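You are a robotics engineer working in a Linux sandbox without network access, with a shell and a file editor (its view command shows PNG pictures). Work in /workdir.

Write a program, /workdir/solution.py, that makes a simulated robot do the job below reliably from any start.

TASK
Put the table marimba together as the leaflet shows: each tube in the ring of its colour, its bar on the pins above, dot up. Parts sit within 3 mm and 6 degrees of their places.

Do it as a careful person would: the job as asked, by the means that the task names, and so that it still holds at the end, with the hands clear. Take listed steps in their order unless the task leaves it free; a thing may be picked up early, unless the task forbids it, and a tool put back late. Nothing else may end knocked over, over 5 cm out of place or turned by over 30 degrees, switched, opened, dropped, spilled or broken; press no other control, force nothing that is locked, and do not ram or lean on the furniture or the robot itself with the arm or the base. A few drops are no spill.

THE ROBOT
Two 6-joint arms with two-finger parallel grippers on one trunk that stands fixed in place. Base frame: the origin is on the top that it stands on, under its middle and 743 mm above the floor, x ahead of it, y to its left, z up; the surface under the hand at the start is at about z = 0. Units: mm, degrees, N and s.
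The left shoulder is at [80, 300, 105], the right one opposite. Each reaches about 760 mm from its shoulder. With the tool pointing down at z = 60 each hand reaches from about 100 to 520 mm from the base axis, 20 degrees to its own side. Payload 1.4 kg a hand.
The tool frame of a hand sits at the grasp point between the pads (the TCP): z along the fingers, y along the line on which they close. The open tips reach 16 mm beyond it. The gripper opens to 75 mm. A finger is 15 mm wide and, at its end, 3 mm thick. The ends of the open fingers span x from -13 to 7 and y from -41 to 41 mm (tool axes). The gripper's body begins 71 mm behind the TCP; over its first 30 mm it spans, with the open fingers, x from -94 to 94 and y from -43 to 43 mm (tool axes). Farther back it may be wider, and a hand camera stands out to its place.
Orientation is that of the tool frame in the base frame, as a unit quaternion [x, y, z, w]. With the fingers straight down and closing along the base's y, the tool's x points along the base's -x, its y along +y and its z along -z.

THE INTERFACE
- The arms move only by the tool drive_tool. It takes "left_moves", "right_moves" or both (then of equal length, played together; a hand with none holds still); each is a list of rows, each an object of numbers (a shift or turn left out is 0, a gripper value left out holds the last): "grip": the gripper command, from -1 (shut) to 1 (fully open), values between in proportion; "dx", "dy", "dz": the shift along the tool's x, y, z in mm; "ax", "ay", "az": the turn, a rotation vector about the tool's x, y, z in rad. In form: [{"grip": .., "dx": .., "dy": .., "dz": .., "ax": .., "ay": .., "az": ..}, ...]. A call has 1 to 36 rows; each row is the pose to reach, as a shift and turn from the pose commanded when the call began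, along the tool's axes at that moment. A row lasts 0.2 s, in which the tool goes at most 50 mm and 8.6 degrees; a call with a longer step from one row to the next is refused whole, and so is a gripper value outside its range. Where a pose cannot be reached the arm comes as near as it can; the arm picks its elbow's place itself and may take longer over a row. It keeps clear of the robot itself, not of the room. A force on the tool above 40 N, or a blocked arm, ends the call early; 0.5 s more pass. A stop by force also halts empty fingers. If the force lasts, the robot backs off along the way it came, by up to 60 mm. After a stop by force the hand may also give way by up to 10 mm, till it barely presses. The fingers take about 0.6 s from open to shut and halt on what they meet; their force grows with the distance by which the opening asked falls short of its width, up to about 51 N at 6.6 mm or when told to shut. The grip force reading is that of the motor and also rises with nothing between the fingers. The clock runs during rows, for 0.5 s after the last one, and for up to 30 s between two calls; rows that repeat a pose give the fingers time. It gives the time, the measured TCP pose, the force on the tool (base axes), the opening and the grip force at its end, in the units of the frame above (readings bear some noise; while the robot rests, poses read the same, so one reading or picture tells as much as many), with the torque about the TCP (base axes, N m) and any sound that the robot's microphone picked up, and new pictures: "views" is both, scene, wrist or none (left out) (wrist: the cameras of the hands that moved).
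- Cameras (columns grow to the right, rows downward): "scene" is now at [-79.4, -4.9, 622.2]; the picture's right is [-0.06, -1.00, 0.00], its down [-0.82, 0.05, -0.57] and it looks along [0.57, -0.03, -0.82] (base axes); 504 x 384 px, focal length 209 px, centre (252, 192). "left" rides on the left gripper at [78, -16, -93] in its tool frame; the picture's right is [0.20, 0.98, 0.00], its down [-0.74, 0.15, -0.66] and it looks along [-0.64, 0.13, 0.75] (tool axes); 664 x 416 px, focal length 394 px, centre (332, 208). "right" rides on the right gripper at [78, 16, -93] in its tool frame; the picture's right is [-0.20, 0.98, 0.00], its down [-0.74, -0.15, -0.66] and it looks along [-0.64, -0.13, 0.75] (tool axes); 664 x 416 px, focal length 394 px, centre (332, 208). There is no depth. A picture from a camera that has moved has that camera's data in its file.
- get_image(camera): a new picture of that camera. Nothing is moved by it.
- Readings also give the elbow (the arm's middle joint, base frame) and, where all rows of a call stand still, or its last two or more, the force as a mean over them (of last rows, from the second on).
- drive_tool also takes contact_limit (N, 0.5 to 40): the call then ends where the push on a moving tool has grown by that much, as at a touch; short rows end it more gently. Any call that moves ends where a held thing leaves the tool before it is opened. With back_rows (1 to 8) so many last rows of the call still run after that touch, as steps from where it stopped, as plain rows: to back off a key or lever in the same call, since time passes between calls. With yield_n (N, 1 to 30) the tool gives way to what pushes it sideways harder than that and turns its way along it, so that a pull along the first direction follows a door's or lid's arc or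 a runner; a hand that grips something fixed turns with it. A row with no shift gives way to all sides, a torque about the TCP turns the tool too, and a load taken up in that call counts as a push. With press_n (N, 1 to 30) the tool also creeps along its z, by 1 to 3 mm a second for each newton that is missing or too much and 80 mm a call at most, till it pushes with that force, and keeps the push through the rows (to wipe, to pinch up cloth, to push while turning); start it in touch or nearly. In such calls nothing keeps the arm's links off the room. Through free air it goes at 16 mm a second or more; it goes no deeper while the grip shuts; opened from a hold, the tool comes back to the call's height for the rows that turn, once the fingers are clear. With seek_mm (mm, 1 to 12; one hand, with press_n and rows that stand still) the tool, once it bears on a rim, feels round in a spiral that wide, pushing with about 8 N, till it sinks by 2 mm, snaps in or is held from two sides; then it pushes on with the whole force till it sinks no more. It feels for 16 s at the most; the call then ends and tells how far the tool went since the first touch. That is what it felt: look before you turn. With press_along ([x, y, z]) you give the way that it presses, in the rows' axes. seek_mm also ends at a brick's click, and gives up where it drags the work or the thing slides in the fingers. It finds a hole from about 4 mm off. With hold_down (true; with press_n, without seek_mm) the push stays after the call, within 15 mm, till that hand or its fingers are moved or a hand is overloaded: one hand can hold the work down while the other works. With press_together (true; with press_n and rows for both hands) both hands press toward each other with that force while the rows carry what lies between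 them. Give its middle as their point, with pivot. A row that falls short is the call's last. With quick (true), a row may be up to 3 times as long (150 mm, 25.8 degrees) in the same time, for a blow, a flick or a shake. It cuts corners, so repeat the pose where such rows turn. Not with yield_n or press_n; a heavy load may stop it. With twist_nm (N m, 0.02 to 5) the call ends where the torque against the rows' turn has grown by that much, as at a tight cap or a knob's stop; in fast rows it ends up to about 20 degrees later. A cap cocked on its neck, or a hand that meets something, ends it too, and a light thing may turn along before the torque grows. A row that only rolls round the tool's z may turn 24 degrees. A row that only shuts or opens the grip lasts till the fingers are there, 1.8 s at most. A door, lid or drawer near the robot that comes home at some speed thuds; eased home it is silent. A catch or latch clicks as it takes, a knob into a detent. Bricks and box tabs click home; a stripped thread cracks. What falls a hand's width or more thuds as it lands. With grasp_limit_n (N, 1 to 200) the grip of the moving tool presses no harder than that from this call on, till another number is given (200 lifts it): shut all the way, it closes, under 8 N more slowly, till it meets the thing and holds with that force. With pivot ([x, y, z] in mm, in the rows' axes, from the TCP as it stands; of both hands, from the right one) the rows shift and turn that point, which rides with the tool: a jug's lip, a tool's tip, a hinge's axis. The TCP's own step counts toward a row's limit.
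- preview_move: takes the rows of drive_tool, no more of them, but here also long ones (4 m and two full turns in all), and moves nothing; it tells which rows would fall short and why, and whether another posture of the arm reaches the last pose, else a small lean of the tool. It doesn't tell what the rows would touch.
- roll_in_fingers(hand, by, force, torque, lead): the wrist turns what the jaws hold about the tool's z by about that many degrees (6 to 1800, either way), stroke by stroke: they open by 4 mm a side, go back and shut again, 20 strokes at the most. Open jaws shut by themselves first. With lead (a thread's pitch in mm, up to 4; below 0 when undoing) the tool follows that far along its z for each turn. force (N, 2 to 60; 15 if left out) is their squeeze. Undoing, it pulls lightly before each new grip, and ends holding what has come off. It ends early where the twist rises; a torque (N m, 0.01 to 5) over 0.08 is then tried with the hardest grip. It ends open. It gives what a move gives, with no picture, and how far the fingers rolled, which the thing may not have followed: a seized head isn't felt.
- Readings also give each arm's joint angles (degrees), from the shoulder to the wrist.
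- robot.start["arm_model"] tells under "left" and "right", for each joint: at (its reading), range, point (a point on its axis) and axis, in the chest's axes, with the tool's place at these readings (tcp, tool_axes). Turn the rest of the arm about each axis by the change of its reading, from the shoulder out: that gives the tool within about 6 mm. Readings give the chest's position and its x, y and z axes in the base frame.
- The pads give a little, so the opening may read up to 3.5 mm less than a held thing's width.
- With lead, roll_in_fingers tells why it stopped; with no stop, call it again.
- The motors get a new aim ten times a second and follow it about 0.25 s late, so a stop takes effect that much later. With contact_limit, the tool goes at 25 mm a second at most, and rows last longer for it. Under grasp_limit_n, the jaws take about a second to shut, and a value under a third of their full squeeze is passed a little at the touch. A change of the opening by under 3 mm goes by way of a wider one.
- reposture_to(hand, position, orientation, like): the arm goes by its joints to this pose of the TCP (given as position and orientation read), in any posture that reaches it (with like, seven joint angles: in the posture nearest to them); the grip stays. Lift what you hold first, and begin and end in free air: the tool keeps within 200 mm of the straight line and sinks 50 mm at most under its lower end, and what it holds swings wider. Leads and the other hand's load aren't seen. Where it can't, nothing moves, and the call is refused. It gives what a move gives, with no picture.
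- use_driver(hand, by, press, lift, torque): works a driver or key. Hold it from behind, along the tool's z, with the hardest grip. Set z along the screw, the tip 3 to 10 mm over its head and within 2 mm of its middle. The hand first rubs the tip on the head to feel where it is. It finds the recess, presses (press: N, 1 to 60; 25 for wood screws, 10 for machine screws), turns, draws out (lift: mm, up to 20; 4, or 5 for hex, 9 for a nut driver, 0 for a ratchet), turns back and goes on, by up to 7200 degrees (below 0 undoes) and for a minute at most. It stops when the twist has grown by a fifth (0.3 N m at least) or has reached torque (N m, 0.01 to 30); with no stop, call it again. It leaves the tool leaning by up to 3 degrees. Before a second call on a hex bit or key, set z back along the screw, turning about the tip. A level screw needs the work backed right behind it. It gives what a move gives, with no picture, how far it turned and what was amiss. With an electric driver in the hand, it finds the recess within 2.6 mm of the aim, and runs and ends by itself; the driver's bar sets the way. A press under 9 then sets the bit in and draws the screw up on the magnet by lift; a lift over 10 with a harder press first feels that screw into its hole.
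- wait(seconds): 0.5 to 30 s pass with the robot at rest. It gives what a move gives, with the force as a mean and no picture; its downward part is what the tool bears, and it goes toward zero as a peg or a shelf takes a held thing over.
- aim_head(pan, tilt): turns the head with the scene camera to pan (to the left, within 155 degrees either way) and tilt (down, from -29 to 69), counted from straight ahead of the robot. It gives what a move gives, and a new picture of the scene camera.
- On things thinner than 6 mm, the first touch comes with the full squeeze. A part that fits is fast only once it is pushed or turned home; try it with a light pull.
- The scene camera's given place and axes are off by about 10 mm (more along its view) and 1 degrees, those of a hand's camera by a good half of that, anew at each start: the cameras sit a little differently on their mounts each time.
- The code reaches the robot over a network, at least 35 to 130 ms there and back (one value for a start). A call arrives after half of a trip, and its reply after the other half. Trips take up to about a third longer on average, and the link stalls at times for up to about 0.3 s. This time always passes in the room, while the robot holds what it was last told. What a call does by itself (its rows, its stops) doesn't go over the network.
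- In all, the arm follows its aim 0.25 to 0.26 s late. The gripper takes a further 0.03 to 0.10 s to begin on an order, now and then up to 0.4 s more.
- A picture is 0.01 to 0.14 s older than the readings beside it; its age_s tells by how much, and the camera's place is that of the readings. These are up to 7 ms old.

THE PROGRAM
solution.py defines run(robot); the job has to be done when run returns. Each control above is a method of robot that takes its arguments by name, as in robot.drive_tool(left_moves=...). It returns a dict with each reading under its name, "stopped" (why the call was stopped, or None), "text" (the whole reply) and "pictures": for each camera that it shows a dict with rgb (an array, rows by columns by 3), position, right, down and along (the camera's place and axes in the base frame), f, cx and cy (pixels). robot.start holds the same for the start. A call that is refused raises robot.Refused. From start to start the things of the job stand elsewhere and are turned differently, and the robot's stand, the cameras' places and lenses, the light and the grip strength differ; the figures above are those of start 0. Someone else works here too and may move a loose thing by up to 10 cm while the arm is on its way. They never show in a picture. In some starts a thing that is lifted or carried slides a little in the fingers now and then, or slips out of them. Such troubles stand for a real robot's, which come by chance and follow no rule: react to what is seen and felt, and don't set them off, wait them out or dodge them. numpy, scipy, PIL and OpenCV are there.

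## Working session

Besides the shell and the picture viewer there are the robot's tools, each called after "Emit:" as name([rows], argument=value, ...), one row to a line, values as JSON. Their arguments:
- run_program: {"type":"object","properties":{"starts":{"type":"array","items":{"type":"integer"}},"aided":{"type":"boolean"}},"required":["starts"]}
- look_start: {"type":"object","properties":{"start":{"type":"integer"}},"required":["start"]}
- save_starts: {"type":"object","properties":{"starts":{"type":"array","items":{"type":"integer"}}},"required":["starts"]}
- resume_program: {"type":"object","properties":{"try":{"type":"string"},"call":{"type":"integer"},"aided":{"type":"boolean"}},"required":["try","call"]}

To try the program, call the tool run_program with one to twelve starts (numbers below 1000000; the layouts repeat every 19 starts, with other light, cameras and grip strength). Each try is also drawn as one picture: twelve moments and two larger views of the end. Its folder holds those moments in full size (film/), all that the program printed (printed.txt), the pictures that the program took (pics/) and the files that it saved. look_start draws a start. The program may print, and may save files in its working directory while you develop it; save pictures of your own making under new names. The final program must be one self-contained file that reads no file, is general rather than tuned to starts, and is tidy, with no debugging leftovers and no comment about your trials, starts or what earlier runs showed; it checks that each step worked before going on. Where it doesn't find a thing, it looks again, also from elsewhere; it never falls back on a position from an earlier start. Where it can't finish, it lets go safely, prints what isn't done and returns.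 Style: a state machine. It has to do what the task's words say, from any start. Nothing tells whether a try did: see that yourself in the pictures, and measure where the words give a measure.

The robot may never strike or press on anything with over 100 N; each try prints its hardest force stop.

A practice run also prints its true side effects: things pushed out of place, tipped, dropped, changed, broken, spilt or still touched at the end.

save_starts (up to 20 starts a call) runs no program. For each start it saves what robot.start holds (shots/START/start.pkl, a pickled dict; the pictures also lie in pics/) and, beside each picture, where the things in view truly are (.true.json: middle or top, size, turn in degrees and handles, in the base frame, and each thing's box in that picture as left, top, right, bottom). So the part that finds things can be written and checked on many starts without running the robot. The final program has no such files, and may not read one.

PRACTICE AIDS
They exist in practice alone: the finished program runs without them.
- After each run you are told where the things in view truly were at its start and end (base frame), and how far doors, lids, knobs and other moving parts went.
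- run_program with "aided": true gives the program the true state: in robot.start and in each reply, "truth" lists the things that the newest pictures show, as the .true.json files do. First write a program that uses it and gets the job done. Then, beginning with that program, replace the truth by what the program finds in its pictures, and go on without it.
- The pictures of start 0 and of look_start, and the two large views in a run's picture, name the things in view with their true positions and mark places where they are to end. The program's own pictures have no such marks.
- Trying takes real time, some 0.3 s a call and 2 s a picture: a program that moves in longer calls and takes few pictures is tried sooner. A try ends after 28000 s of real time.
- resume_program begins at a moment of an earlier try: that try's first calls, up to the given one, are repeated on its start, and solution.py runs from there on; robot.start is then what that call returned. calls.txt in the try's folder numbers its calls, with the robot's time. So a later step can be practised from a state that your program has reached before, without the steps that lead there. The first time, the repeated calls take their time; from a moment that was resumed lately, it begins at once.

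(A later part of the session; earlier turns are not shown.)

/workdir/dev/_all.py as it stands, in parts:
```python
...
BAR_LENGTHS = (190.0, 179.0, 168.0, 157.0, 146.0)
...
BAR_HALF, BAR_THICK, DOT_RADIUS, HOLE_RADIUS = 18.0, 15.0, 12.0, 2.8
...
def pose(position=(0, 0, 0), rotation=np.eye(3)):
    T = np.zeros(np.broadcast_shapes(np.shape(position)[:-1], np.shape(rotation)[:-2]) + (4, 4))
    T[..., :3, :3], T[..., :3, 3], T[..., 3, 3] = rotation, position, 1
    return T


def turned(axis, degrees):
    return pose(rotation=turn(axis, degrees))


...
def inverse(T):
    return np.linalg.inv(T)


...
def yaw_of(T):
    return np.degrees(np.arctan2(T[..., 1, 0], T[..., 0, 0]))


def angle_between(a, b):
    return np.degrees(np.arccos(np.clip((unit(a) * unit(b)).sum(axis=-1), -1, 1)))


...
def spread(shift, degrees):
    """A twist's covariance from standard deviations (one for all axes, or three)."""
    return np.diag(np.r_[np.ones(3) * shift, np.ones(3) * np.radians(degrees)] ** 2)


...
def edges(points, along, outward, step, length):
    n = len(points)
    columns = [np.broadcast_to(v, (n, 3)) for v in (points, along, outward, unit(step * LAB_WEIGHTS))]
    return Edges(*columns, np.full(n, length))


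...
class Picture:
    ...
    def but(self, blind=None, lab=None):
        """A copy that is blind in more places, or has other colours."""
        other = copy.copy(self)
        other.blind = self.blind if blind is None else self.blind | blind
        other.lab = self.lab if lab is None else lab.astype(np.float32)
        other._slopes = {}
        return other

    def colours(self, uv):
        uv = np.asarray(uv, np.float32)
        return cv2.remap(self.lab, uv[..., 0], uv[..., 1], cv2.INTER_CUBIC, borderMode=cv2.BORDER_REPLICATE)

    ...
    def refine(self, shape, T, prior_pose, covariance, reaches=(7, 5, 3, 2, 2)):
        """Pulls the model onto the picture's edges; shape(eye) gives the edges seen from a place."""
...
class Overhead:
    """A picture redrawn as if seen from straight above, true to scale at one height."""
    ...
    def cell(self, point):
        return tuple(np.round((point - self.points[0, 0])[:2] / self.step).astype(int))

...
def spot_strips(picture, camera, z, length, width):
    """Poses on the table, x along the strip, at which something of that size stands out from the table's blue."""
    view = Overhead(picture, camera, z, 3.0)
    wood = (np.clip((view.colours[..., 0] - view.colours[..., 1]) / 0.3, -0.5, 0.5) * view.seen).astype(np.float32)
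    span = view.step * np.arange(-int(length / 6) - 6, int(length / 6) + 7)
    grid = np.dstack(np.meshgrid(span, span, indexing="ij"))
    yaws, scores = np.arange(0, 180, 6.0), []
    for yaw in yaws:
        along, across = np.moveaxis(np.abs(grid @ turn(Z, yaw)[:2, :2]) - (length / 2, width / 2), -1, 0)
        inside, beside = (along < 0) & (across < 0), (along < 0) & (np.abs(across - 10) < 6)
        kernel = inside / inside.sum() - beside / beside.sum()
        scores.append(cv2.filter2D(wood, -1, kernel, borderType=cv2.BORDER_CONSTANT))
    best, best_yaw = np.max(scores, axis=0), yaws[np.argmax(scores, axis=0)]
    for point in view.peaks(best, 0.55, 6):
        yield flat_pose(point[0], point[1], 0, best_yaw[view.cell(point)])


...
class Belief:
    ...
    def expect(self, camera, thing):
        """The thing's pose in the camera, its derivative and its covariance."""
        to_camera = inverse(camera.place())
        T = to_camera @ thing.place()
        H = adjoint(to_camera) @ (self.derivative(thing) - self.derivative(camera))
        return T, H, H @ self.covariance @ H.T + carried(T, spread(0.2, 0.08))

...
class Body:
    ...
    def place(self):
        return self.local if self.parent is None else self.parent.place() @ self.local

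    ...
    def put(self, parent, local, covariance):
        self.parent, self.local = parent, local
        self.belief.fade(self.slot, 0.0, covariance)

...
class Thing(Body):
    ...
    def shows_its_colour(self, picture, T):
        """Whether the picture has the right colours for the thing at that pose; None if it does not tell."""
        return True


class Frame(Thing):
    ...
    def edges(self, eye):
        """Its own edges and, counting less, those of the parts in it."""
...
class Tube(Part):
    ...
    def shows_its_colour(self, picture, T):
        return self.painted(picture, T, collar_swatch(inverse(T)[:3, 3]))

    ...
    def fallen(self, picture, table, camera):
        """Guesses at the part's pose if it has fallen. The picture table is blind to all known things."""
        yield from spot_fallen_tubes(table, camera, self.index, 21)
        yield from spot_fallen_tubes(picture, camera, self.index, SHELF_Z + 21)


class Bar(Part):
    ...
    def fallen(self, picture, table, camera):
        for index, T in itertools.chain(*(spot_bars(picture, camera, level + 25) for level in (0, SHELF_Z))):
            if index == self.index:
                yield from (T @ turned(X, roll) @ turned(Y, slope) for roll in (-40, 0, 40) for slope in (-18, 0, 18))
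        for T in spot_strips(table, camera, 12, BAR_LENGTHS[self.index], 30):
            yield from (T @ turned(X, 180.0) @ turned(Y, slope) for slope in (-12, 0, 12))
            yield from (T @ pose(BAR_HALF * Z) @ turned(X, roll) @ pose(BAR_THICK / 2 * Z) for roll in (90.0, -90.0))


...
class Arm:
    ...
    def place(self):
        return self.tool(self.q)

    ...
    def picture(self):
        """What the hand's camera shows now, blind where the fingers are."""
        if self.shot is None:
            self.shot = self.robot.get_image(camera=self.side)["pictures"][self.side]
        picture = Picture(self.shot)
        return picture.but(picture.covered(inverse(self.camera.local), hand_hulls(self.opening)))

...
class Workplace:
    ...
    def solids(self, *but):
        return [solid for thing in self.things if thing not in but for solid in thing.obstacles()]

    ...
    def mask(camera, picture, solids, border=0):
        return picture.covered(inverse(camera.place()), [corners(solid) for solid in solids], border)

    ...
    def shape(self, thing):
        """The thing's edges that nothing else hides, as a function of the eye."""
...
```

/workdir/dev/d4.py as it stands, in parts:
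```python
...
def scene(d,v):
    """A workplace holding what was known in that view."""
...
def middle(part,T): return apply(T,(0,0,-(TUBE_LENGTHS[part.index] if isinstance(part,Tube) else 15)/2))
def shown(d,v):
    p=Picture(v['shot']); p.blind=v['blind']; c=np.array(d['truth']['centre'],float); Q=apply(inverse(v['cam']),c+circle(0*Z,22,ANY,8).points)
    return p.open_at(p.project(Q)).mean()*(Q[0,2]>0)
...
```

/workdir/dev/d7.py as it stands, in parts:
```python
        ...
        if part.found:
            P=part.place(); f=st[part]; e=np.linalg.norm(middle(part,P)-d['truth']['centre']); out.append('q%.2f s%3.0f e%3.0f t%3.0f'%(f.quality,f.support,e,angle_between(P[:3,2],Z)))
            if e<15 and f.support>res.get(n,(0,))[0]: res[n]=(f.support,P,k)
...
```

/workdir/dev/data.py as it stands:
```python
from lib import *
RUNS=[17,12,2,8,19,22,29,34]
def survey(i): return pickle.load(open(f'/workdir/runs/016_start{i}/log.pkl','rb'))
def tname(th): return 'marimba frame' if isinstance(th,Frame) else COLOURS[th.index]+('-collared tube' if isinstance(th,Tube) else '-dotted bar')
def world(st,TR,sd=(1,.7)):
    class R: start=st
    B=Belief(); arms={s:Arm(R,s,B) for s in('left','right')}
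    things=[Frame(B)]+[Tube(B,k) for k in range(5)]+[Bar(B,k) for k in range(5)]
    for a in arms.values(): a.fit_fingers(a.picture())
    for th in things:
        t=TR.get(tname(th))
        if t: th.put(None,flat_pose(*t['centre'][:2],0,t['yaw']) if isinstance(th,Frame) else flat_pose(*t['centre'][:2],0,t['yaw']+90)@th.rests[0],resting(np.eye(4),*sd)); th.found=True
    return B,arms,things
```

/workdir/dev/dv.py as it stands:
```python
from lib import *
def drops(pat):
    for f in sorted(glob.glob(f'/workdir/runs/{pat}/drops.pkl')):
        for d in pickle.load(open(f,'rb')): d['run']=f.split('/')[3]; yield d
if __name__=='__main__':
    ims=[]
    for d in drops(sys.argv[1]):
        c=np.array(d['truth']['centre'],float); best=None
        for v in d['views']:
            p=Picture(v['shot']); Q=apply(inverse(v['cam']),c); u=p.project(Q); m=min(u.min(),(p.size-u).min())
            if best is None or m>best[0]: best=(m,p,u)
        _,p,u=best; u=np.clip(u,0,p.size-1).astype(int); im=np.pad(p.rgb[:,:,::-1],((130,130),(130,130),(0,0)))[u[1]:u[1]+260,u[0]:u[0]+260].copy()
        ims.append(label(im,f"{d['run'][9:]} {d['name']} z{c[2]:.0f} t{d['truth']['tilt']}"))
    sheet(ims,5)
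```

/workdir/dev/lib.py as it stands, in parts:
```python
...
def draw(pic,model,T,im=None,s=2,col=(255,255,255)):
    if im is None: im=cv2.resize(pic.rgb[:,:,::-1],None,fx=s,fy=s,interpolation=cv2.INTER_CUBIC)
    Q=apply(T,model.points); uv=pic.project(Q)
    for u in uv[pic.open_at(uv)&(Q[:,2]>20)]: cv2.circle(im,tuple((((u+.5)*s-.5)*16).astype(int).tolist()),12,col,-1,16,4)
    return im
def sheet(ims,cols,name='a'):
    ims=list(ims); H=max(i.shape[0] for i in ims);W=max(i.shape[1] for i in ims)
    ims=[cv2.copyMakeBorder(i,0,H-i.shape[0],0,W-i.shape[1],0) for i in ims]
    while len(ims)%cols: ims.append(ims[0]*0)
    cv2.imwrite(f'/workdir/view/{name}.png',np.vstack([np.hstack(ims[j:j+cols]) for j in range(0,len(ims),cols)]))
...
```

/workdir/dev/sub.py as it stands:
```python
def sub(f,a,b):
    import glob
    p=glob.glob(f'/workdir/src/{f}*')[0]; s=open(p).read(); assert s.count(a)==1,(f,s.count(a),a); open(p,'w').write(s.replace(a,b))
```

```bash
cd /workdir/dev; cat d4.py lib.py sub.py; cat ../src/20_fit.py
```

```text
from dv import *
def scene(d,v):
    """A workplace holding what was known in that view."""
    w=Workplace(type('R',(),dict(start=start(13)))); cam=Body(w.belief,None,v['cam'],spread(0.7,0.15))
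    for th in w.things:
        T=v['known'].get(th.name)
        if T is not None and not (th is not w.frame and np.allclose(T[:3,:3],np.eye(3),atol=1e-9)): th.local=T; th.found=True
    p=Picture(v['shot']); p.blind=v['blind']; part=next(t for t in w.parts if t.name==d['name']); part.found=False; part.last_seen=pose(d['origin'])
    w.fences=[Solid(*s) for s in d['fences']]
    return w,View(cam,p),part
def middle(part,T): return apply(T,(0,0,-(TUBE_LENGTHS[part.index] if isinstance(part,Tube) else 15)/2))
def shown(d,v):
    p=Picture(v['shot']); p.blind=v['blind']; c=np.array(d['truth']['centre'],float); Q=apply(inverse(v['cam']),c+circle(0*Z,22,ANY,8).points)
    return p.open_at(p.project(Q)).mean()*(Q[0,2]>0)
if __name__=='__main__':
  for n,d in enumerate(drops('02[38]*')):
    if 'bar' not in d['name']: continue
    out=[]
    for v in d['views']:
        w,view,part=scene(d,v); res=[]; t=time.time()
        for z in (15,30,160):
            for i,G in spot_bars(view.picture,v['cam'],z):
                if i!=part.index: continue
                T=inverse(v['cam'])@G; C=carried(T,spread((4,4,12),(18,12,5)))
                f=view.picture.find(part.edges,T,C); P=v['cam']@f.pose
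                res.append((f.quality,f.support,np.linalg.norm(middle(part,P)-d['truth']['centre']),angle_between(P[:3,2],Z)))
        b=max(res,key=lambda r:r[0]**3*r[1],default=None)
        out.append(f'vis{shown(d,v):.1f} '+('-' if b is None else 'q%.2f s%.0f e%.0f t%.0f'%b))
    print(n,d['name'],'z',d['truth']['centre'][2],'t',d['truth']['tilt'],'|',' | '.join(out))
import glob,pickle,json,sys,time,os
_src=''.join(open(f).read() for f in sorted(glob.glob('/workdir/src/*.py')))
if os.environ.get('OLD'): _src=open(glob.glob(f"/workdir/runs/{os.environ['OLD']}*")[0]+'/solution.py').read().split('import pickle as _pk')[0]
exec(compile(_src,'/workdir/dev/_all.py','exec'),globals()); open('/workdir/dev/_all.py','w').write(_src)
np.set_printoptions(linewidth=200,suppress=True,precision=2)
def draw(pic,model,T,im=None,s=2,col=(255,255,255)):
    if im is None: im=cv2.resize(pic.rgb[:,:,::-1],None,fx=s,fy=s,interpolation=cv2.INTER_CUBIC)
    Q=apply(T,model.points); uv=pic.project(Q)
    for u in uv[pic.open_at(uv)&(Q[:,2]>20)]: cv2.circle(im,tuple((((u+.5)*s-.5)*16).astype(int).tolist()),12,col,-1,16,4)
    return im
def sheet(ims,cols,name='a'):
    ims=list(ims); H=max(i.shape[0] for i in ims);W=max(i.shape[1] for i in ims)
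    ims=[cv2.copyMakeBorder(i,0,H-i.shape[0],0,W-i.shape[1],0) for i in ims]
    while len(ims)%cols: ims.append(ims[0]*0)
    cv2.imwrite(f'/workdir/view/{name}.png',np.vstack([np.hstack(ims[j:j+cols]) for j in range(0,len(ims),cols)]))
def label(im,t): cv2.putText(im,str(t),(3,14),0,0.5,(0,255,255),1,16); return im
def start(i): return pickle.load(open(f'/workdir/shots/{i}/start.pkl','rb'))
def sub(f,a,b):
    import glob
    p=glob.glob(f'/workdir/src/{f}*')[0]; s=open(p).read(); assert s.count(a)==1,(f,s.count(a),a); open(p,'w').write(s.replace(a,b))


# ---------------------------------------------------------------- fitting edge models to pictures

# Edges hold, for each sample: its place, the edge's direction, the way out of the thing's surface,
# the colour step (Lab, inside less outside; zero where any step will do) and the length it stands for.
Edges = namedtuple("Edges", "points along outward step length")
Fit = namedtuple("Fit", "pose information quality support")
LAB_WEIGHTS = np.array([0.6, 1.0, 1.0], np.float32)
ANY = np.zeros(3)
SCENE_FIT, GOOD_FIT, SURE_FIT, LOOSE_FIT, ENOUGH_EDGES = 0.42, 0.55, 0.76, 0.84, 22.0


def edges(points, along, outward, step, length):
    n = len(points)
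    columns = [np.broadcast_to(v, (n, 3)) for v in (points, along, outward, unit(step * LAB_WEIGHTS))]
    return Edges(*columns, np.full(n, length))


def joined(parts):
    return Edges(*(np.concatenate(column) for column in zip(*parts)))


def chosen(model, keep):
    return Edges(*(column[keep] for column in model))


def placed(T, model):
    R = T[:3, :3].T
    return Edges(apply(T, model.points), model.along @ R, model.outward @ R, model.step, model.length)


def line(start, end, outward, step, spacing=4.0):
    start, end = np.array(start, float), np.array(end, float)
    length = np.linalg.norm(end - start)
    n = max(1, int(round(length / spacing)))
    points = start + (end - start) * ((np.arange(n) + 0.5) / n)[:, None]
    return edges(points, unit(end - start), outward, step, length / n)


def circle(centre, radius, step, n=36):
    a = np.arange(n) * 2 * np.pi / n
    out = np.stack([np.cos(a), np.sin(a), 0 * a], axis=1)
    return edges(np.array(centre) + radius * out, np.cross(Z, out), out, step, 2 * np.pi * radius / n)


def flanks(eye, x, y, low, high, radius, step, spacing):
    """The two outlines of an upright cylinder."""
    to_eye = np.array([eye[0] - x, eye[1] - y, 0.0])
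    c = min(radius / max(np.linalg.norm(to_eye), 1e-6), 1.0)
    front = unit(to_eye)
    parts = []
    for side in (1, -1):
        out = c * front + side * np.sqrt(1 - c * c) * np.cross(Z, front)
        foot = np.array([x, y, 0.0]) + radius * out
        parts.append(line(foot + low * Z, foot + high * Z, out, step, spacing))
    return joined(parts)


def to_lab(rgb):
    return cv2.cvtColor(np.asarray(rgb, np.float32) / 255, cv2.COLOR_RGB2Lab)


class Picture:
    """One picture with its lens. Poses handed to it are those of a thing in the camera's axes."""

    def __init__(self, shot):
        self.rgb = np.asarray(shot["rgb"])
        self.size = np.array(self.rgb.shape[1::-1])
        self.f, self.centre = shot["f"], np.array([shot["cx"], shot["cy"]]) - 0.5
        axes = np.array([shot["right"], shot["down"], shot["along"]]).T
        self.told = pose(shot["position"], Rotation.from_matrix(axes).as_matrix())
        self.lab = cv2.GaussianBlur(to_lab(self.rgb) * LAB_WEIGHTS, (0, 0), 0.6)
        self.blind = np.zeros(self.rgb.shape[:2], np.uint8)
        self._slopes = {}

    def project(self, Q):
        return self.f * Q[..., :2] / np.maximum(Q[..., 2:], 1.0) + self.centre

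    def open_at(self, uv, border=3):
        inside = np.all((uv > border) & (uv < self.size - 1 - border), axis=-1)
        i = np.clip(uv, 0, self.size - 1).astype(int)
        return inside & (self.blind[i[..., 1], i[..., 0]] == 0)

    def covered(self, T, hulls, border=3):
        """The mask of convex solids, each given by its corners."""
        mask = np.zeros_like(self.blind)
        for hull in hulls:
            Q = apply(T, hull)
            ahead, behind = Q[Q[:, 2] > 10, None], Q[Q[:, 2] <= 10]
            cuts = ahead + (behind - ahead) * (ahead[..., 2:] - 10) / (ahead[..., 2:] - behind[:, 2:])
            if len(ahead):
                uv = self.project(np.vstack([ahead[:, 0], cuts.reshape(-1, 3)]))
                cv2.fillConvexPoly(mask, cv2.convexHull(np.round(uv).astype(np.int32)), 1)
        return cv2.dilate(mask, np.ones((2 * border + 1,) * 2, np.uint8))

    def but(self, blind=None, lab=None):
        """A copy that is blind in more places, or has other colours."""
        other = copy.copy(self)
        other.blind = self.blind if blind is None else self.blind | blind
        other.lab = self.lab if lab is None else lab.astype(np.float32)
        other._slopes = {}
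        return other

    def colours(self, uv):
        uv = np.asarray(uv, np.float32)
        return cv2.remap(self.lab, uv[..., 0], uv[..., 1], cv2.INTER_CUBIC, borderMode=cv2.BORDER_REPLICATE)

    def slopes(self, scale):
        """Colour gradients of bounded size, in a picture that is smaller by the scale."""
        if scale not in self._slopes:
            small = cv2.resize(self.lab, None, fx=1 / scale, fy=1 / scale, interpolation=cv2.INTER_AREA)
            g = np.dstack([cv2.Sobel(small, cv2.CV_32F, 1, 0) / 4, cv2.Sobel(small, cv2.CV_32F, 0, 1) / 4])
            g /= np.sqrt((g * g).sum(axis=2, keepdims=True) + 12.0 ** 2)
            g[cv2.resize(self.blind, small.shape[1::-1], interpolation=cv2.INTER_NEAREST) > 0] = 0
            self._slopes[scale] = cv2.GaussianBlur(g, (0, 0), 0.7)
        return self._slopes[scale]

    def trace(self, model, T):
        """Where the samples fall, their normals, their weights and how they move with the pose."""
        Q = apply(T, model.points)
        uv = self.project(Q)
        tangent = (self.project(Q + 0.1 * model.along @ T[:3, :3].T) - uv) * 10
        outward = self.project(Q + 0.1 * model.outward @ T[:3, :3].T) - uv
        normal = unit(tangent[:, ::-1] * [-1, 1])
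        normal *= np.where((normal * outward).sum(axis=1) < 0, -1, 1)[:, None]
        weight = np.minimum(np.linalg.norm(tangent, axis=1) * model.length / 6, 1.5) * (Q[:, 2] > 25)
        depth = np.maximum(Q[:, 2:], 1.0)
        du = self.f / depth * (X - Q[:, :1] / depth * Z)
        dv = self.f / depth * (Y - Q[:, 1:2] / depth * Z)
        J = np.stack([np.hstack([du, np.cross(Q, du)]), np.hstack([dv, np.cross(Q, dv)])], axis=1)
        return uv, normal, weight, J

    def search(self, model, T, covariance, tries=80):
        """The pose within the uncertainty whose edges agree best with the picture's."""
        uv, _, weight, J = self.trace(model, T)
        keep = np.flatnonzero((weight > 0) & np.all(np.abs(uv - self.centre) < self.size / 2 + 30, axis=1))
        if len(keep) < 8:
            return T
        keep = keep[::1 + len(keep) // 350]
        model, J, share = chosen(model, keep), J[keep], weight[keep] / weight[keep].sum()
        root = np.linalg.cholesky(covariance + 1e-12 * np.eye(6))
        A = J @ root
        mean = np.einsum("n,nij->ij", share, A)
        reach = float(np.clip(2.7 * np.linalg.norm(mean, 2), 3, 110))
        rest = ((A - mean) * np.sqrt(share)[:, None, None]).reshape(-1, 6)
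        _, sizes, ways = np.linalg.svd(rest, full_matrices=False)
        scale = 3 if reach > 40 and self.f > 300 else 2 if reach > 12 and self.f > 300 else 1
        pitch = 2.2 * scale
        while np.prod(2 * np.round(2.2 * sizes / pitch) + 1) > 2 * tries:
            pitch *= 1.15
        steps = [np.arange(-round(2.2 * s / pitch), round(2.2 * s / pitch) + 1) * pitch / max(s, 1e-6) for s in sizes]
        grid = np.array([g for g in itertools.product(*steps) if np.linalg.norm(g) < 2.9]) @ ways
        r = int(reach / scale) + 1
        slopes = np.pad(self.slopes(scale), ((2 * r, 2 * r), (2 * r, 2 * r), (0, 0)))
        shifts = np.dstack(np.meshgrid(np.arange(-r, r + 1), np.arange(-r, r + 1))) * float(scale)
        undo = np.linalg.pinv(mean)
        best = (-np.inf, None)
        for g in grid:
            g = g - undo @ (mean @ g)
            trial = from_twist(root @ g) @ T
            uv, normal, _, _ = self.trace(model, trial)
            kernel = -(normal[:, :, None] * model.step[:, None, :]).reshape(-1, 6) * share[:, None]
            corner = np.round((uv + 0.5) / scale - 0.5).astype(int) + r
            ok = np.all((corner >= 0) & (corner < np.array(slopes.shape[1::-1]) - 2 * r), axis=1)
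            score = np.zeros((2 * r + 1, 2 * r + 1), np.float32)
            for (u, v), k in zip(corner[ok], kernel[ok].astype(np.float32)):
                score += slopes[v:v + 2 * r + 1, u:u + 2 * r + 1] @ k
            score = score * np.exp(-0.015 * (((shifts @ undo.T + g) ** 2).sum(axis=2)))
            i = np.unravel_index(score.argmax(), score.shape)
            if score[i] > best[0]:
                best = (score[i], uv + shifts[i], trial)
        _, goal, trial = best
        prior = np.linalg.inv(root @ root.T)
        for _ in range(3):
            uv, _, _, J = self.trace(model, trial)
            H = np.einsum("n,nij,nik->jk", share, J, J) + prior
            b = np.einsum("n,nij,ni->j", share, J, goal - uv) - prior @ to_twist(trial @ inverse(T))
            trial = from_twist(np.linalg.solve(H, b)) @ trial
        return trial

    def nearest_edges(self, model, uv, normal, reach):
        """For each sample, the offset along its normal of the best colour step, and how good that is."""
        offsets = np.arange(-reach - 1.25, reach + 1.26, 0.5)
        spots = uv[:, None] + offsets[None, :, None] * normal[:, None]
        side = normal[:, None, ::-1] * [-1, 1]
        profile = (self.colours(spots) * 2 + self.colours(spots + side) + self.colours(spots - side)) / 4
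        step = profile[:, :-3] - profile[:, 3:]
        offsets = offsets[:-3] + 0.75
        size = np.linalg.norm(step, axis=2)
        signed = np.any(model.step != 0, axis=1)[:, None]
        response = np.where(signed, np.einsum("nkc,nc->nk", step, model.step), 0.8 * size)
        before, here, after = response[:, :-2], response[:, 1:-1], response[:, 2:]
        merit = np.clip(here / np.sqrt(size[:, 1:-1] ** 2 + 5.0 ** 2), 0, None) ** 1.5
        merit *= (here >= before) & (here > after)
        j = (merit * np.exp(-0.5 * (offsets[1:-1] / reach) ** 2)).argmax(axis=1)
        at = np.arange(len(j)), j
        fine = 0.25 * (before[at] - after[at]) / np.minimum(before[at] - 2 * here[at] + after[at], -1e-6)
        return offsets[1:-1][j] + np.clip(fine, -0.25, 0.25), merit[at]

    def refine(self, shape, T, prior_pose, covariance, reaches=(7, 5, 3, 2, 2)):
        """Pulls the model onto the picture's edges; shape(eye) gives the edges seen from a place."""
        prior = np.linalg.inv(covariance + 1e-12 * np.eye(6))
        fit = Fit(T, np.zeros((6, 6)), 0.0, 0.0)
        for reach in reaches:
            model = shape(inverse(T)[:3, 3])
            uv, normal, weight, _ = self.trace(model, T)
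            keep = self.open_at(uv) & (weight > 0)
            if keep.sum() < 6:
                return Fit(T, np.zeros((6, 6)), 0.0, 0.0)
            model, uv, normal, weight = chosen(model, keep), uv[keep], normal[keep], weight[keep]
            offset, merit = self.nearest_edges(model, uv, normal, reach)
            goal = uv + offset[:, None] * normal
            trust = np.clip(merit / 0.4, 0, 1) * (merit > 0.08)
            for width in (reach / 2, reach / 3, reach / 3):
                uv, _, _, J = self.trace(model, T)
                miss = ((goal - uv) * normal).sum(axis=1)
                J = np.einsum("ni,nij->nj", normal, J)
                w = weight * trust / (1 + (miss / width) ** 2) ** 2 / max(1.0, reach / 2)
                H = J.T @ (w[:, None] * J)
                b = J.T @ (w * miss) - prior @ to_twist(T @ inverse(prior_pose))
                T = from_twist(np.linalg.solve(H + prior, b)) @ T
            support = float((weight * trust * (np.abs(miss) < 1.0)).sum())
            fit = Fit(T, H, support / weight.sum(), support)
        return fit

    def find(self, shape, T, covariance, tries=80):
        """Fits a model whose pose is known as well as the covariance says (a twist in camera axes)."""
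        start = self.search(shape(inverse(T)[:3, 3]), T, covariance, tries)
        fits = [self.refine(shape, s, T, covariance) for s in (start, T)]
        return max(fits, key=lambda fit: fit.support * fit.quality)
```

```bash
cd /workdir/dev; cat > d9.py <<'EOF'
from d4 import *
D=list(drops('02[38]*')); ims=[]
for n in map(int,sys.argv[1:]):
    d=D[n]; print(n,d['name'],d['truth'])
    for k,v in enumerate(d['views']):
        w,view,part=scene(d,v); camera=view.camera.place(); table=view.picture.but(w.mask(*view,w.solids()))
        S=list(spot_strips(table,camera,12,BAR_LENGTHS[part.index],30)); print(' view',k,'shown',shown(d,v),[(T[:2,3].round().tolist(),round(yaw_of(T))) for T in S])
        im=cv2.resize(view.picture.rgb[:,:,::-1],None,fx=1,fy=1); im[table.blind>0]//=2
        best=None
        for G in part.fallen(view.picture,table,camera):
            if np.linalg.norm(middle(part,G)-d['truth']['centre'])>40: continue
            part.put(None,G,spread(10,12)); T,_,C=w.belief.expect(view.camera,part); f=view.picture.refine(w.shape(part),T,T,C,(9,7,5,3,2,2))
            P=camera@f.pose; print('     q%.2f s%3.0f e%3.0f t%3.0f'%(f.quality,f.support,np.linalg.norm(middle(part,P)-d['truth']['centre']),angle_between(P[:3,2],Z)),part.shows_its_colour(view.picture,f.pose))
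            if best is None or f.quality>best.quality: best=f
        if best: draw(view.picture,part.edges(inverse(best.pose)[:3,3]),best.pose,im,1)
        ims.append(im)
sheet(ims,3)
EOF
python d9.py 23 35
```

```text
23 red bar {'name': 'red-dotted bar', 'centre': [175.0, -156.0, 8.0], 'size': [36.0, 190.0, 15.0], 'yaw': 75.0, 'tilt': 180, 'foot_top_z': [0.0, 15.0]}
 view 0 shown 1.0 []
 view 1 shown 0.625 [([828.0, -329.0], 90), ([825.0, -185.0], 90)]
 view 2 shown 0.75 []
35 green bar {'name': 'green-dotted bar', 'centre': [306.0, -187.0, 18.0], 'size': [36.0, 157.0, 15.0], 'yaw': 93.0, 'tilt': 90, 'foot_top_z': [0.0, 36.0]}
 view 0 shown 0.75 [([304.0, -191.0], 96)]
     q0.21 s 15 e 12 t171 None
     q0.64 s 45 e 18 t175 None
     q0.63 s 45 e 15 t172 None
     q0.96 s 65 e  7 t 91 None
     q0.89 s 65 e  7 t 89 False
 view 1 shown 1.0 [([353.0, -317.0], 24), ([635.0, -194.0], 6)]
 view 2 shown 1.0 [([623.0, -194.0], 12), ([353.0, -320.0], 24), ([341.0, -326.0], 24), ([455.0, -434.0], 24), ([482.0, -422.0], 24), ([302.0, -212.0], 96)]
     q0.11 s  6 e 29 t165 True
     q0.13 s  7 e 33 t179 True
     q0.39 s 22 e 32 t170 True
     q0.70 s 35 e 22 t 91 True
     q0.62 s 37 e 22 t 88 False
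```

View /workdir/view/a.png

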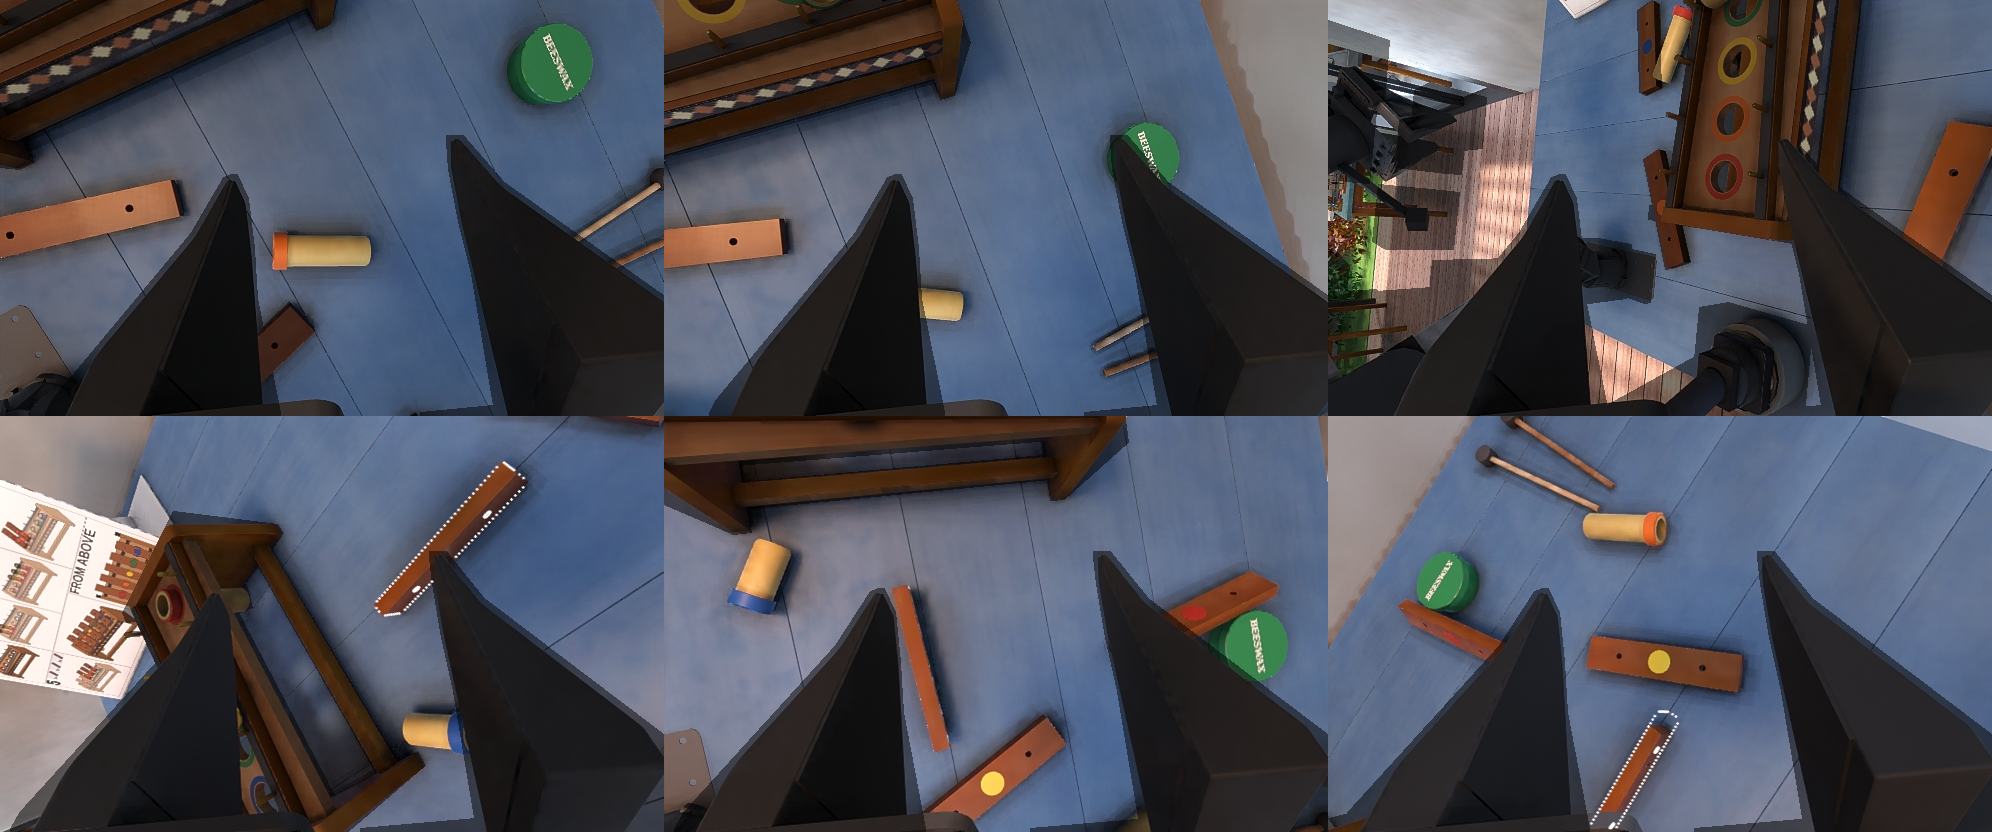

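```bash
cd /workdir/dev; cat > t1.py <<'EOF'
from d4 import *
D=list(drops('02[38]*')); ims=[]
for n,k in ((23,0),(23,2),(35,1)):
    d=D[n]; v=d['views'][k]; w,view,part=scene(d,v); camera=view.camera.place(); table=view.picture.but(w.mask(*view,w.solids()))
    o=Overhead(table,camera,12,3.0); wood=np.clip((o.colours[...,0]-o.colours[...,1])/0.3,-0.5,0.5)*o.seen
    print(camera[:3,3],o.cell(np.array(d['truth']['centre'])),wood.shape)
    ims.append(cv2.resize(cv2.cvtColor(((wood+.5)*255).astype(np.uint8),cv2.COLOR_GRAY2BGR),None,fx=2,fy=2))
sheet(ims,3)
EOF
python t1.py
```

```text
[ 358.56 -220.14  402.2 ] (np.int64(47), np.int64(125)) (260, 169)
[ 169.93 -234.67  437.48] (np.int64(114), np.int64(15)) (245, 258)
[ 316.98 -145.73  406.72] (np.int64(84), np.int64(72)) (253, 143)
```

View /workdir/view/a.png

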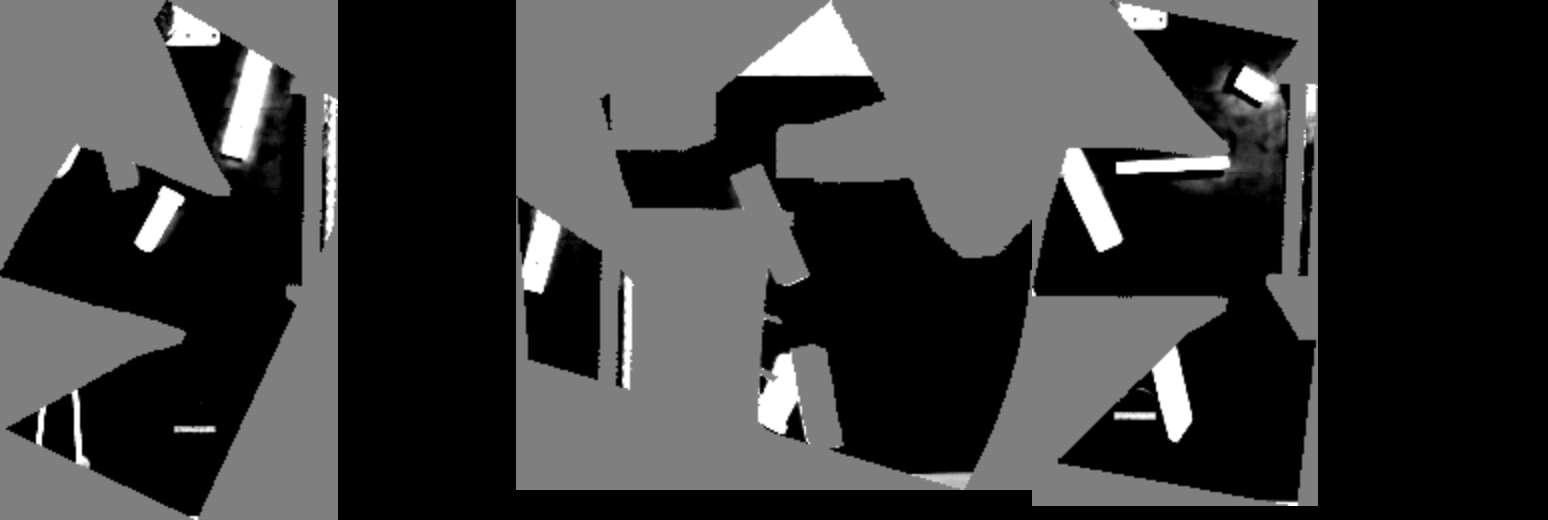

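```bash
cd /workdir/dev; cat > ed.py <<'EOF'
from sub import *
sub('35','wood = (np.clip((view.colours[..., 0] - view.colours[..., 1]) / 0.3, -0.5, 0.5) * view.seen).astype(np.float32)',
 'wood = (np.clip(view.colours @ (2.5, -2.5, 0) - 0.7, -0.5, 0.5) * view.seen).astype(np.float32)')
sub('47','''        for T in spot_strips(table, camera, 12, BAR_LENGTHS[self.index], 30):
            yield from (T @ turned(X, 180.0) @ turned(Y, slope) for slope in (-12, 0, 12))
            yield from (T @ pose(BAR_HALF * Z) @ turned(X, roll) @ pose(BAR_THICK / 2 * Z) for roll in (90.0, -90.0))''',
'''        for T in spot_strips(table, camera, 12, BAR_LENGTHS[self.index], self.width):
            yield from (T @ turned(X, 180.0) @ turned(Y, slope) for slope in (-12, 0, 12))
        for T in spot_strips(table, camera, BAR_HALF, BAR_LENGTHS[self.index], 24):
            yield from (T @ pose(BAR_HALF * Z) @ turned(X, roll) @ pose(BAR_THICK / 2 * Z) for roll in (90.0, -90.0))''')
EOF
python ed.py; python d9.py 23 35
```

```text
23 red bar {'name': 'red-dotted bar', 'centre': [175.0, -156.0, 8.0], 'size': [36.0, 190.0, 15.0], 'yaw': 75.0, 'tilt': 180, 'foot_top_z': [0.0, 15.0]}
 view 0 shown 1.0 [([178.0, -158.0], 168), ([190.0, -161.0], 168)]
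     q0.96 s 66 e  5 t178 True
     q0.96 s 66 e  5 t178 True
     q0.94 s 68 e  6 t172 True
     q0.90 s 65 e  5 t175 True
     q0.80 s 61 e 15 t180 True
     q0.80 s 61 e 14 t179 True
     q0.17 s 11 e 12 t 95 None
     q0.18 s 11 e 11 t 84 None
     q0.17 s 12 e 21 t100 None
     q0.15 s 12 e 19 t 80 None
 view 1 shown 0.625 []
 view 2 shown 0.75 []
35 green bar {'name': 'green-dotted bar', 'centre': [306.0, -187.0, 18.0], 'size': [36.0, 157.0, 15.0], 'yaw': 93.0, 'tilt': 90, 'foot_top_z': [0.0, 36.0]}
 view 0 shown 0.75 [([304.0, -191.0], 96)]
     q0.21 s 15 e 12 t171 None
     q0.64 s 45 e 18 t175 None
     q0.63 s 45 e 15 t172 None
     q0.96 s 65 e  7 t 91 None
     q0.89 s 65 e  7 t 89 False
 view 1 shown 1.0 [([356.0, -317.0], 24), ([641.0, -194.0], 12)]
     q1.00 s 57 e  8 t 90 None
     q1.00 s 57 e  8 t 90 None
 view 2 shown 1.0 [([341.0, -326.0], 24), ([614.0, -197.0], 12), ([452.0, -437.0], 24), ([491.0, -419.0], 24)]
```

```bash
cd /workdir; ls runs | tail -30; cat runs/0[23]*/trace.txt | grep ' fetch ' | grep -v '!!' | sed 's/.*cost \([0-9.]*\).*/\1/' | sort -n | awk '{a[NR]=$1} END{print NR; for(i=NR;i>NR-60;i--) printf "%s ",a[i]}'; cat dev/pl1.py dev/d8.py dev/snap.py
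```

```text
024_start4
024_start5
024_start6
024_start7
024_start8
025_start0
026_start0
027_start11
027_start12
027_start13
027_start14
027_start6
027_start7
028_start13
028_start18
028_start6
028_start9
029_start14
029_start15
029_start16
029_start17
029_start18
029_start2
030_start15
030_start17
031_start2
032_start14
032_start17
032_start2
032_start7
429
200.1 200.0 200.0 200.0 200.0 200.0 200.0 200.0 200.0 200.0 200.0 200.0 200.0 200.0 200.0 200.0 200.0 200.0 200.0 200.0 200.0 200.0 200.0 200.0 200.0 200.0 200.0 200.0 200.0 200.0 200.0 200.0 200.0 200.0 200.0 200.0 200.0 200.0 200.0 200.0 200.0 200.0 200.0 200.0 200.0 200.0 200.0 200.0 200.0 200.0 200.0 200.0 200.0 200.0 200.0 200.0 200.0 200.0 200.0 200.0 from lib import *
from layouts import layout
import data
EXTRA={}
def full_layout(i):
    L={}
    for k in range(i%19,59,19): L.update(layout(k))
    for k in data.RUNS:
        if k%19==i%19: L.update(data.survey(k)[1][-1]['truth'])
    return L
def truth_work(i):
    w=Workplace(type('R',(),dict(start=start(i)))); L=full_layout(i)
    for a in w.arms: a.q=a.PARKED.copy()
    for th in w.things:
        t=L.get(data.tname(th))
        if t: th.local=flat_pose(*t['centre'][:2],0,t['yaw']) if th is w.frame else flat_pose(*t['centre'][:2],0,t['yaw']+90)@th.rests[0]; th.found=True; w.footholds.append(th.local[:3,3])
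    tin=L.get('beeswax tin lid') or dict(centre=[660,-40],yaw=-90); Wl=flat_pose(*tin['centre'][:2],0,tin['yaw']+90); t=L.get('leaflet')
    P=flat_pose(*t['centre'][:2],0,t['yaw']+90) if t else Wl@pose((-30,590,0))
    w.fences=moved(Wl@pose((160,0,0)),[box((-10,-3000,0),(500,3000,1500))])+moved(P@pose((-96,0,0))@turned(Y,20),[box((-8,-230,-10),(130,230,300))])
    tb=w.table; tb.seen[:]=True; G=apply(inverse(Wl),tb.GRID); tb.bare[:]=(G[...,0]<160)&(G[...,0]>-740)&(G[...,1]>-420)&(G[...,1]<880)&(np.hypot(G[...,0],G[...,1])>45)&~((abs(G[...,0]+20)<115)&(abs(G[...,1]+205)<40))
    return w
if __name__=='__main__':
  for i in map(int,sys.argv[1:]):
    w=truth_work(i); P=Planner(w); t=time.time(); F=w.frame.place(); rc=P.reach_cost(F); out=[f'{i}: reach {rc:.1f}']
    missing=[p for p in w.parts if not p.found]
    for p in missing: p.local=pose((2000,2000,0))
    if rc>5:
        d=P.drag(); out.append(f'DRAG {d.cost:.1f}')
        if np.isfinite(d.cost):
            out.append(f'{d.arm.side} n{len(d.poses)-1} yaw{wrap(yaw_of(d.poses[-1])-yaw_of(F)):.0f} r{P.reach_cost(d.poses[-1]):.1f} ({time.time()-t:.0f}s)')
            for p in P.in_the_way(d.poses):
                e=P.relay(p,d.poses[-1],P.swept(d.poses)); out.append(f'[{p.name} {e.cost:.0f}]')
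                if np.isfinite(e.cost): p.local=e.spot
            w.frame.local=F=d.poses[-1]
    for p in w.parts:
        if p in missing: out.append('?')
        else:
            e=P.direct(p); s=''
            if e.cost>18:
                e2=P.relay(p,F,[]); s=f'{e.cost:.0f}~{e2.cost:.0f}>'
                if e2.cost<e.cost: p.local=e2.spot; e=P.direct(p)
            out.append(s+(f'{e.arm.side[0].upper()}{e.cost:.0f}/p{angle_between(e.grasp[:3,2],-Z):.0f}' if np.isfinite(e.cost) else 'FAIL'))
        p.put(w.frame,p.seat,spread(1,1)); p.found=True; w.frame.seated.append(p)
    print(*out,f'{time.time()-t:.0f}s',flush=True)
from d4 import *
import pl1
res=pickle.load(open('/tmp/found.pkl','rb')); D=list(drops('02[38]*'))
def setup(n):
    d=D[n]; _,P,k=res[n]; v=d['views'][k]; w=pl1.truth_work(int(d['run'][9:])); w.fences=[Solid(*s) for s in d['fences']]
    part=next(t for t in w.parts if t.name==d['name']); i=w.parts.index(part); w.frame.local=v['known']['frame']
    for p in w.parts[:i]: p.put(w.frame,p.seat,spread(1,1)); p.found=True; w.frame.seated.append(p)
    for p in w.parts[i+1:]: p.local=v['known'][p.name]; p.found=True
    part.local=P; part.found=True
    return w,Planner(w),part
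if __name__=='__main__':
  for n in map(int,sys.argv[1:]):
    if n not in res: continue
    w,P,part=setup(n); t=time.time(); e=P.direct(part); s=f'direct {e.cost:.0f}'; loc=apply(inverse(w.frame.place()),middle(part,part.place()))
    s+=' pick %.0f'%min(P.picking(a,part,part.place())[0].min() for a in w.arms)
    if e.cost>18:
        e2=P.relay(part,w.frame.place(),[]); s+=f' relay {e2.cost:.0f}'
        if min(e.cost,e2.cost)>DEAD_END:
            e3=P.rescue(part); s+=f' rescue {e3.cost:.1f}'
            if np.isfinite(e3.cost):
                a=e3.arm; T=part.place()@e3.grasp; part.last_seen=part.place(); part.put(a,inverse(e3.grasp),spread(1,1)); a.load=part; a.opening=e3.width-1; L=P.setting_down(a,None); s+=f' w{e3.width:.0f} tilt{tilt_of(T):.0f} down {L[:3,3].round()} t{angle_between(L[:3,2],Z):.0f} tool{tilt_of(L@e3.grasp):.0f}'
    print(n,part.name,'t',D[n]['truth']['tilt'],'at',loc.round(),s,f'{time.time()-t:.0f}s',flush=True)
"""snap.py RUN N: pickles the job as it stood before call N+1 (replayed with the run's own code) as plain poses"""
from rp import *
import rp
def full_replay(run,n):
    R=Replay(run,n); g={'__name__':'sol'}; exec(open(R.dir+'/solution.py').read(),g); J=[]
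    init=g['Job'].__init__
    def i2(s,r): init(s,r); J.append(s)
    g['Job'].__init__=i2; g['_print']=lambda *a:None; g['_pk']=type('P',(),dict(dump=staticmethod(lambda *a:None))); here=os.getcwd(); os.chdir('/tmp')
    try: g['run'](R)
    except Done as e: print('replay:',e,R.n)
    os.chdir(here); return J[0],R,g
if __name__=='__main__':
  job,R,g=full_replay(sys.argv[1],int(sys.argv[2])); w=job.work
  pickle.dump(dict(start=R.start,known={t.name:t.place() for t in w.things if t.found},seated=[p.name for p in w.frame.seated],fences=[tuple(s) for s in w.fences],
  table={k:getattr(w.table,k) for k in('seen','bare','pale','wooden')},footholds=w.footholds,arms=[(a.q,a.errors,a.parent.local,a.camera.local) for a in w.arms],truth=R.truth),open(f'/tmp/snap_{sys.argv[1]}.pkl','wb'))
```

```bash
cd /workdir; cat runs/0[23]*/trace.txt | grep ' fetch ' | grep -v '!!' | sed 's/.*cost \([0-9.]*\).*/\1/' | sort -n | awk '$1>17 && $1<199{printf "%s ",$1}'; echo; grep -c 'cost 200' runs/0[23]*/trace.txt | grep -v ':0'; grep 'cost 200' runs/029_start17/trace.txt runs/030_start17/trace.txt | head -5
```

```text
17.1 17.8 18.1 18.4 18.6 18.9 19.9 20.6 20.9 26.1 26.1 26.2 27.1 44.3 69.5 94.5 98.5 107.1 113.1 138.0 168.2 193.1 
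runs/023_start12/trace.txt:33
runs/023_start13/trace.txt:33
```

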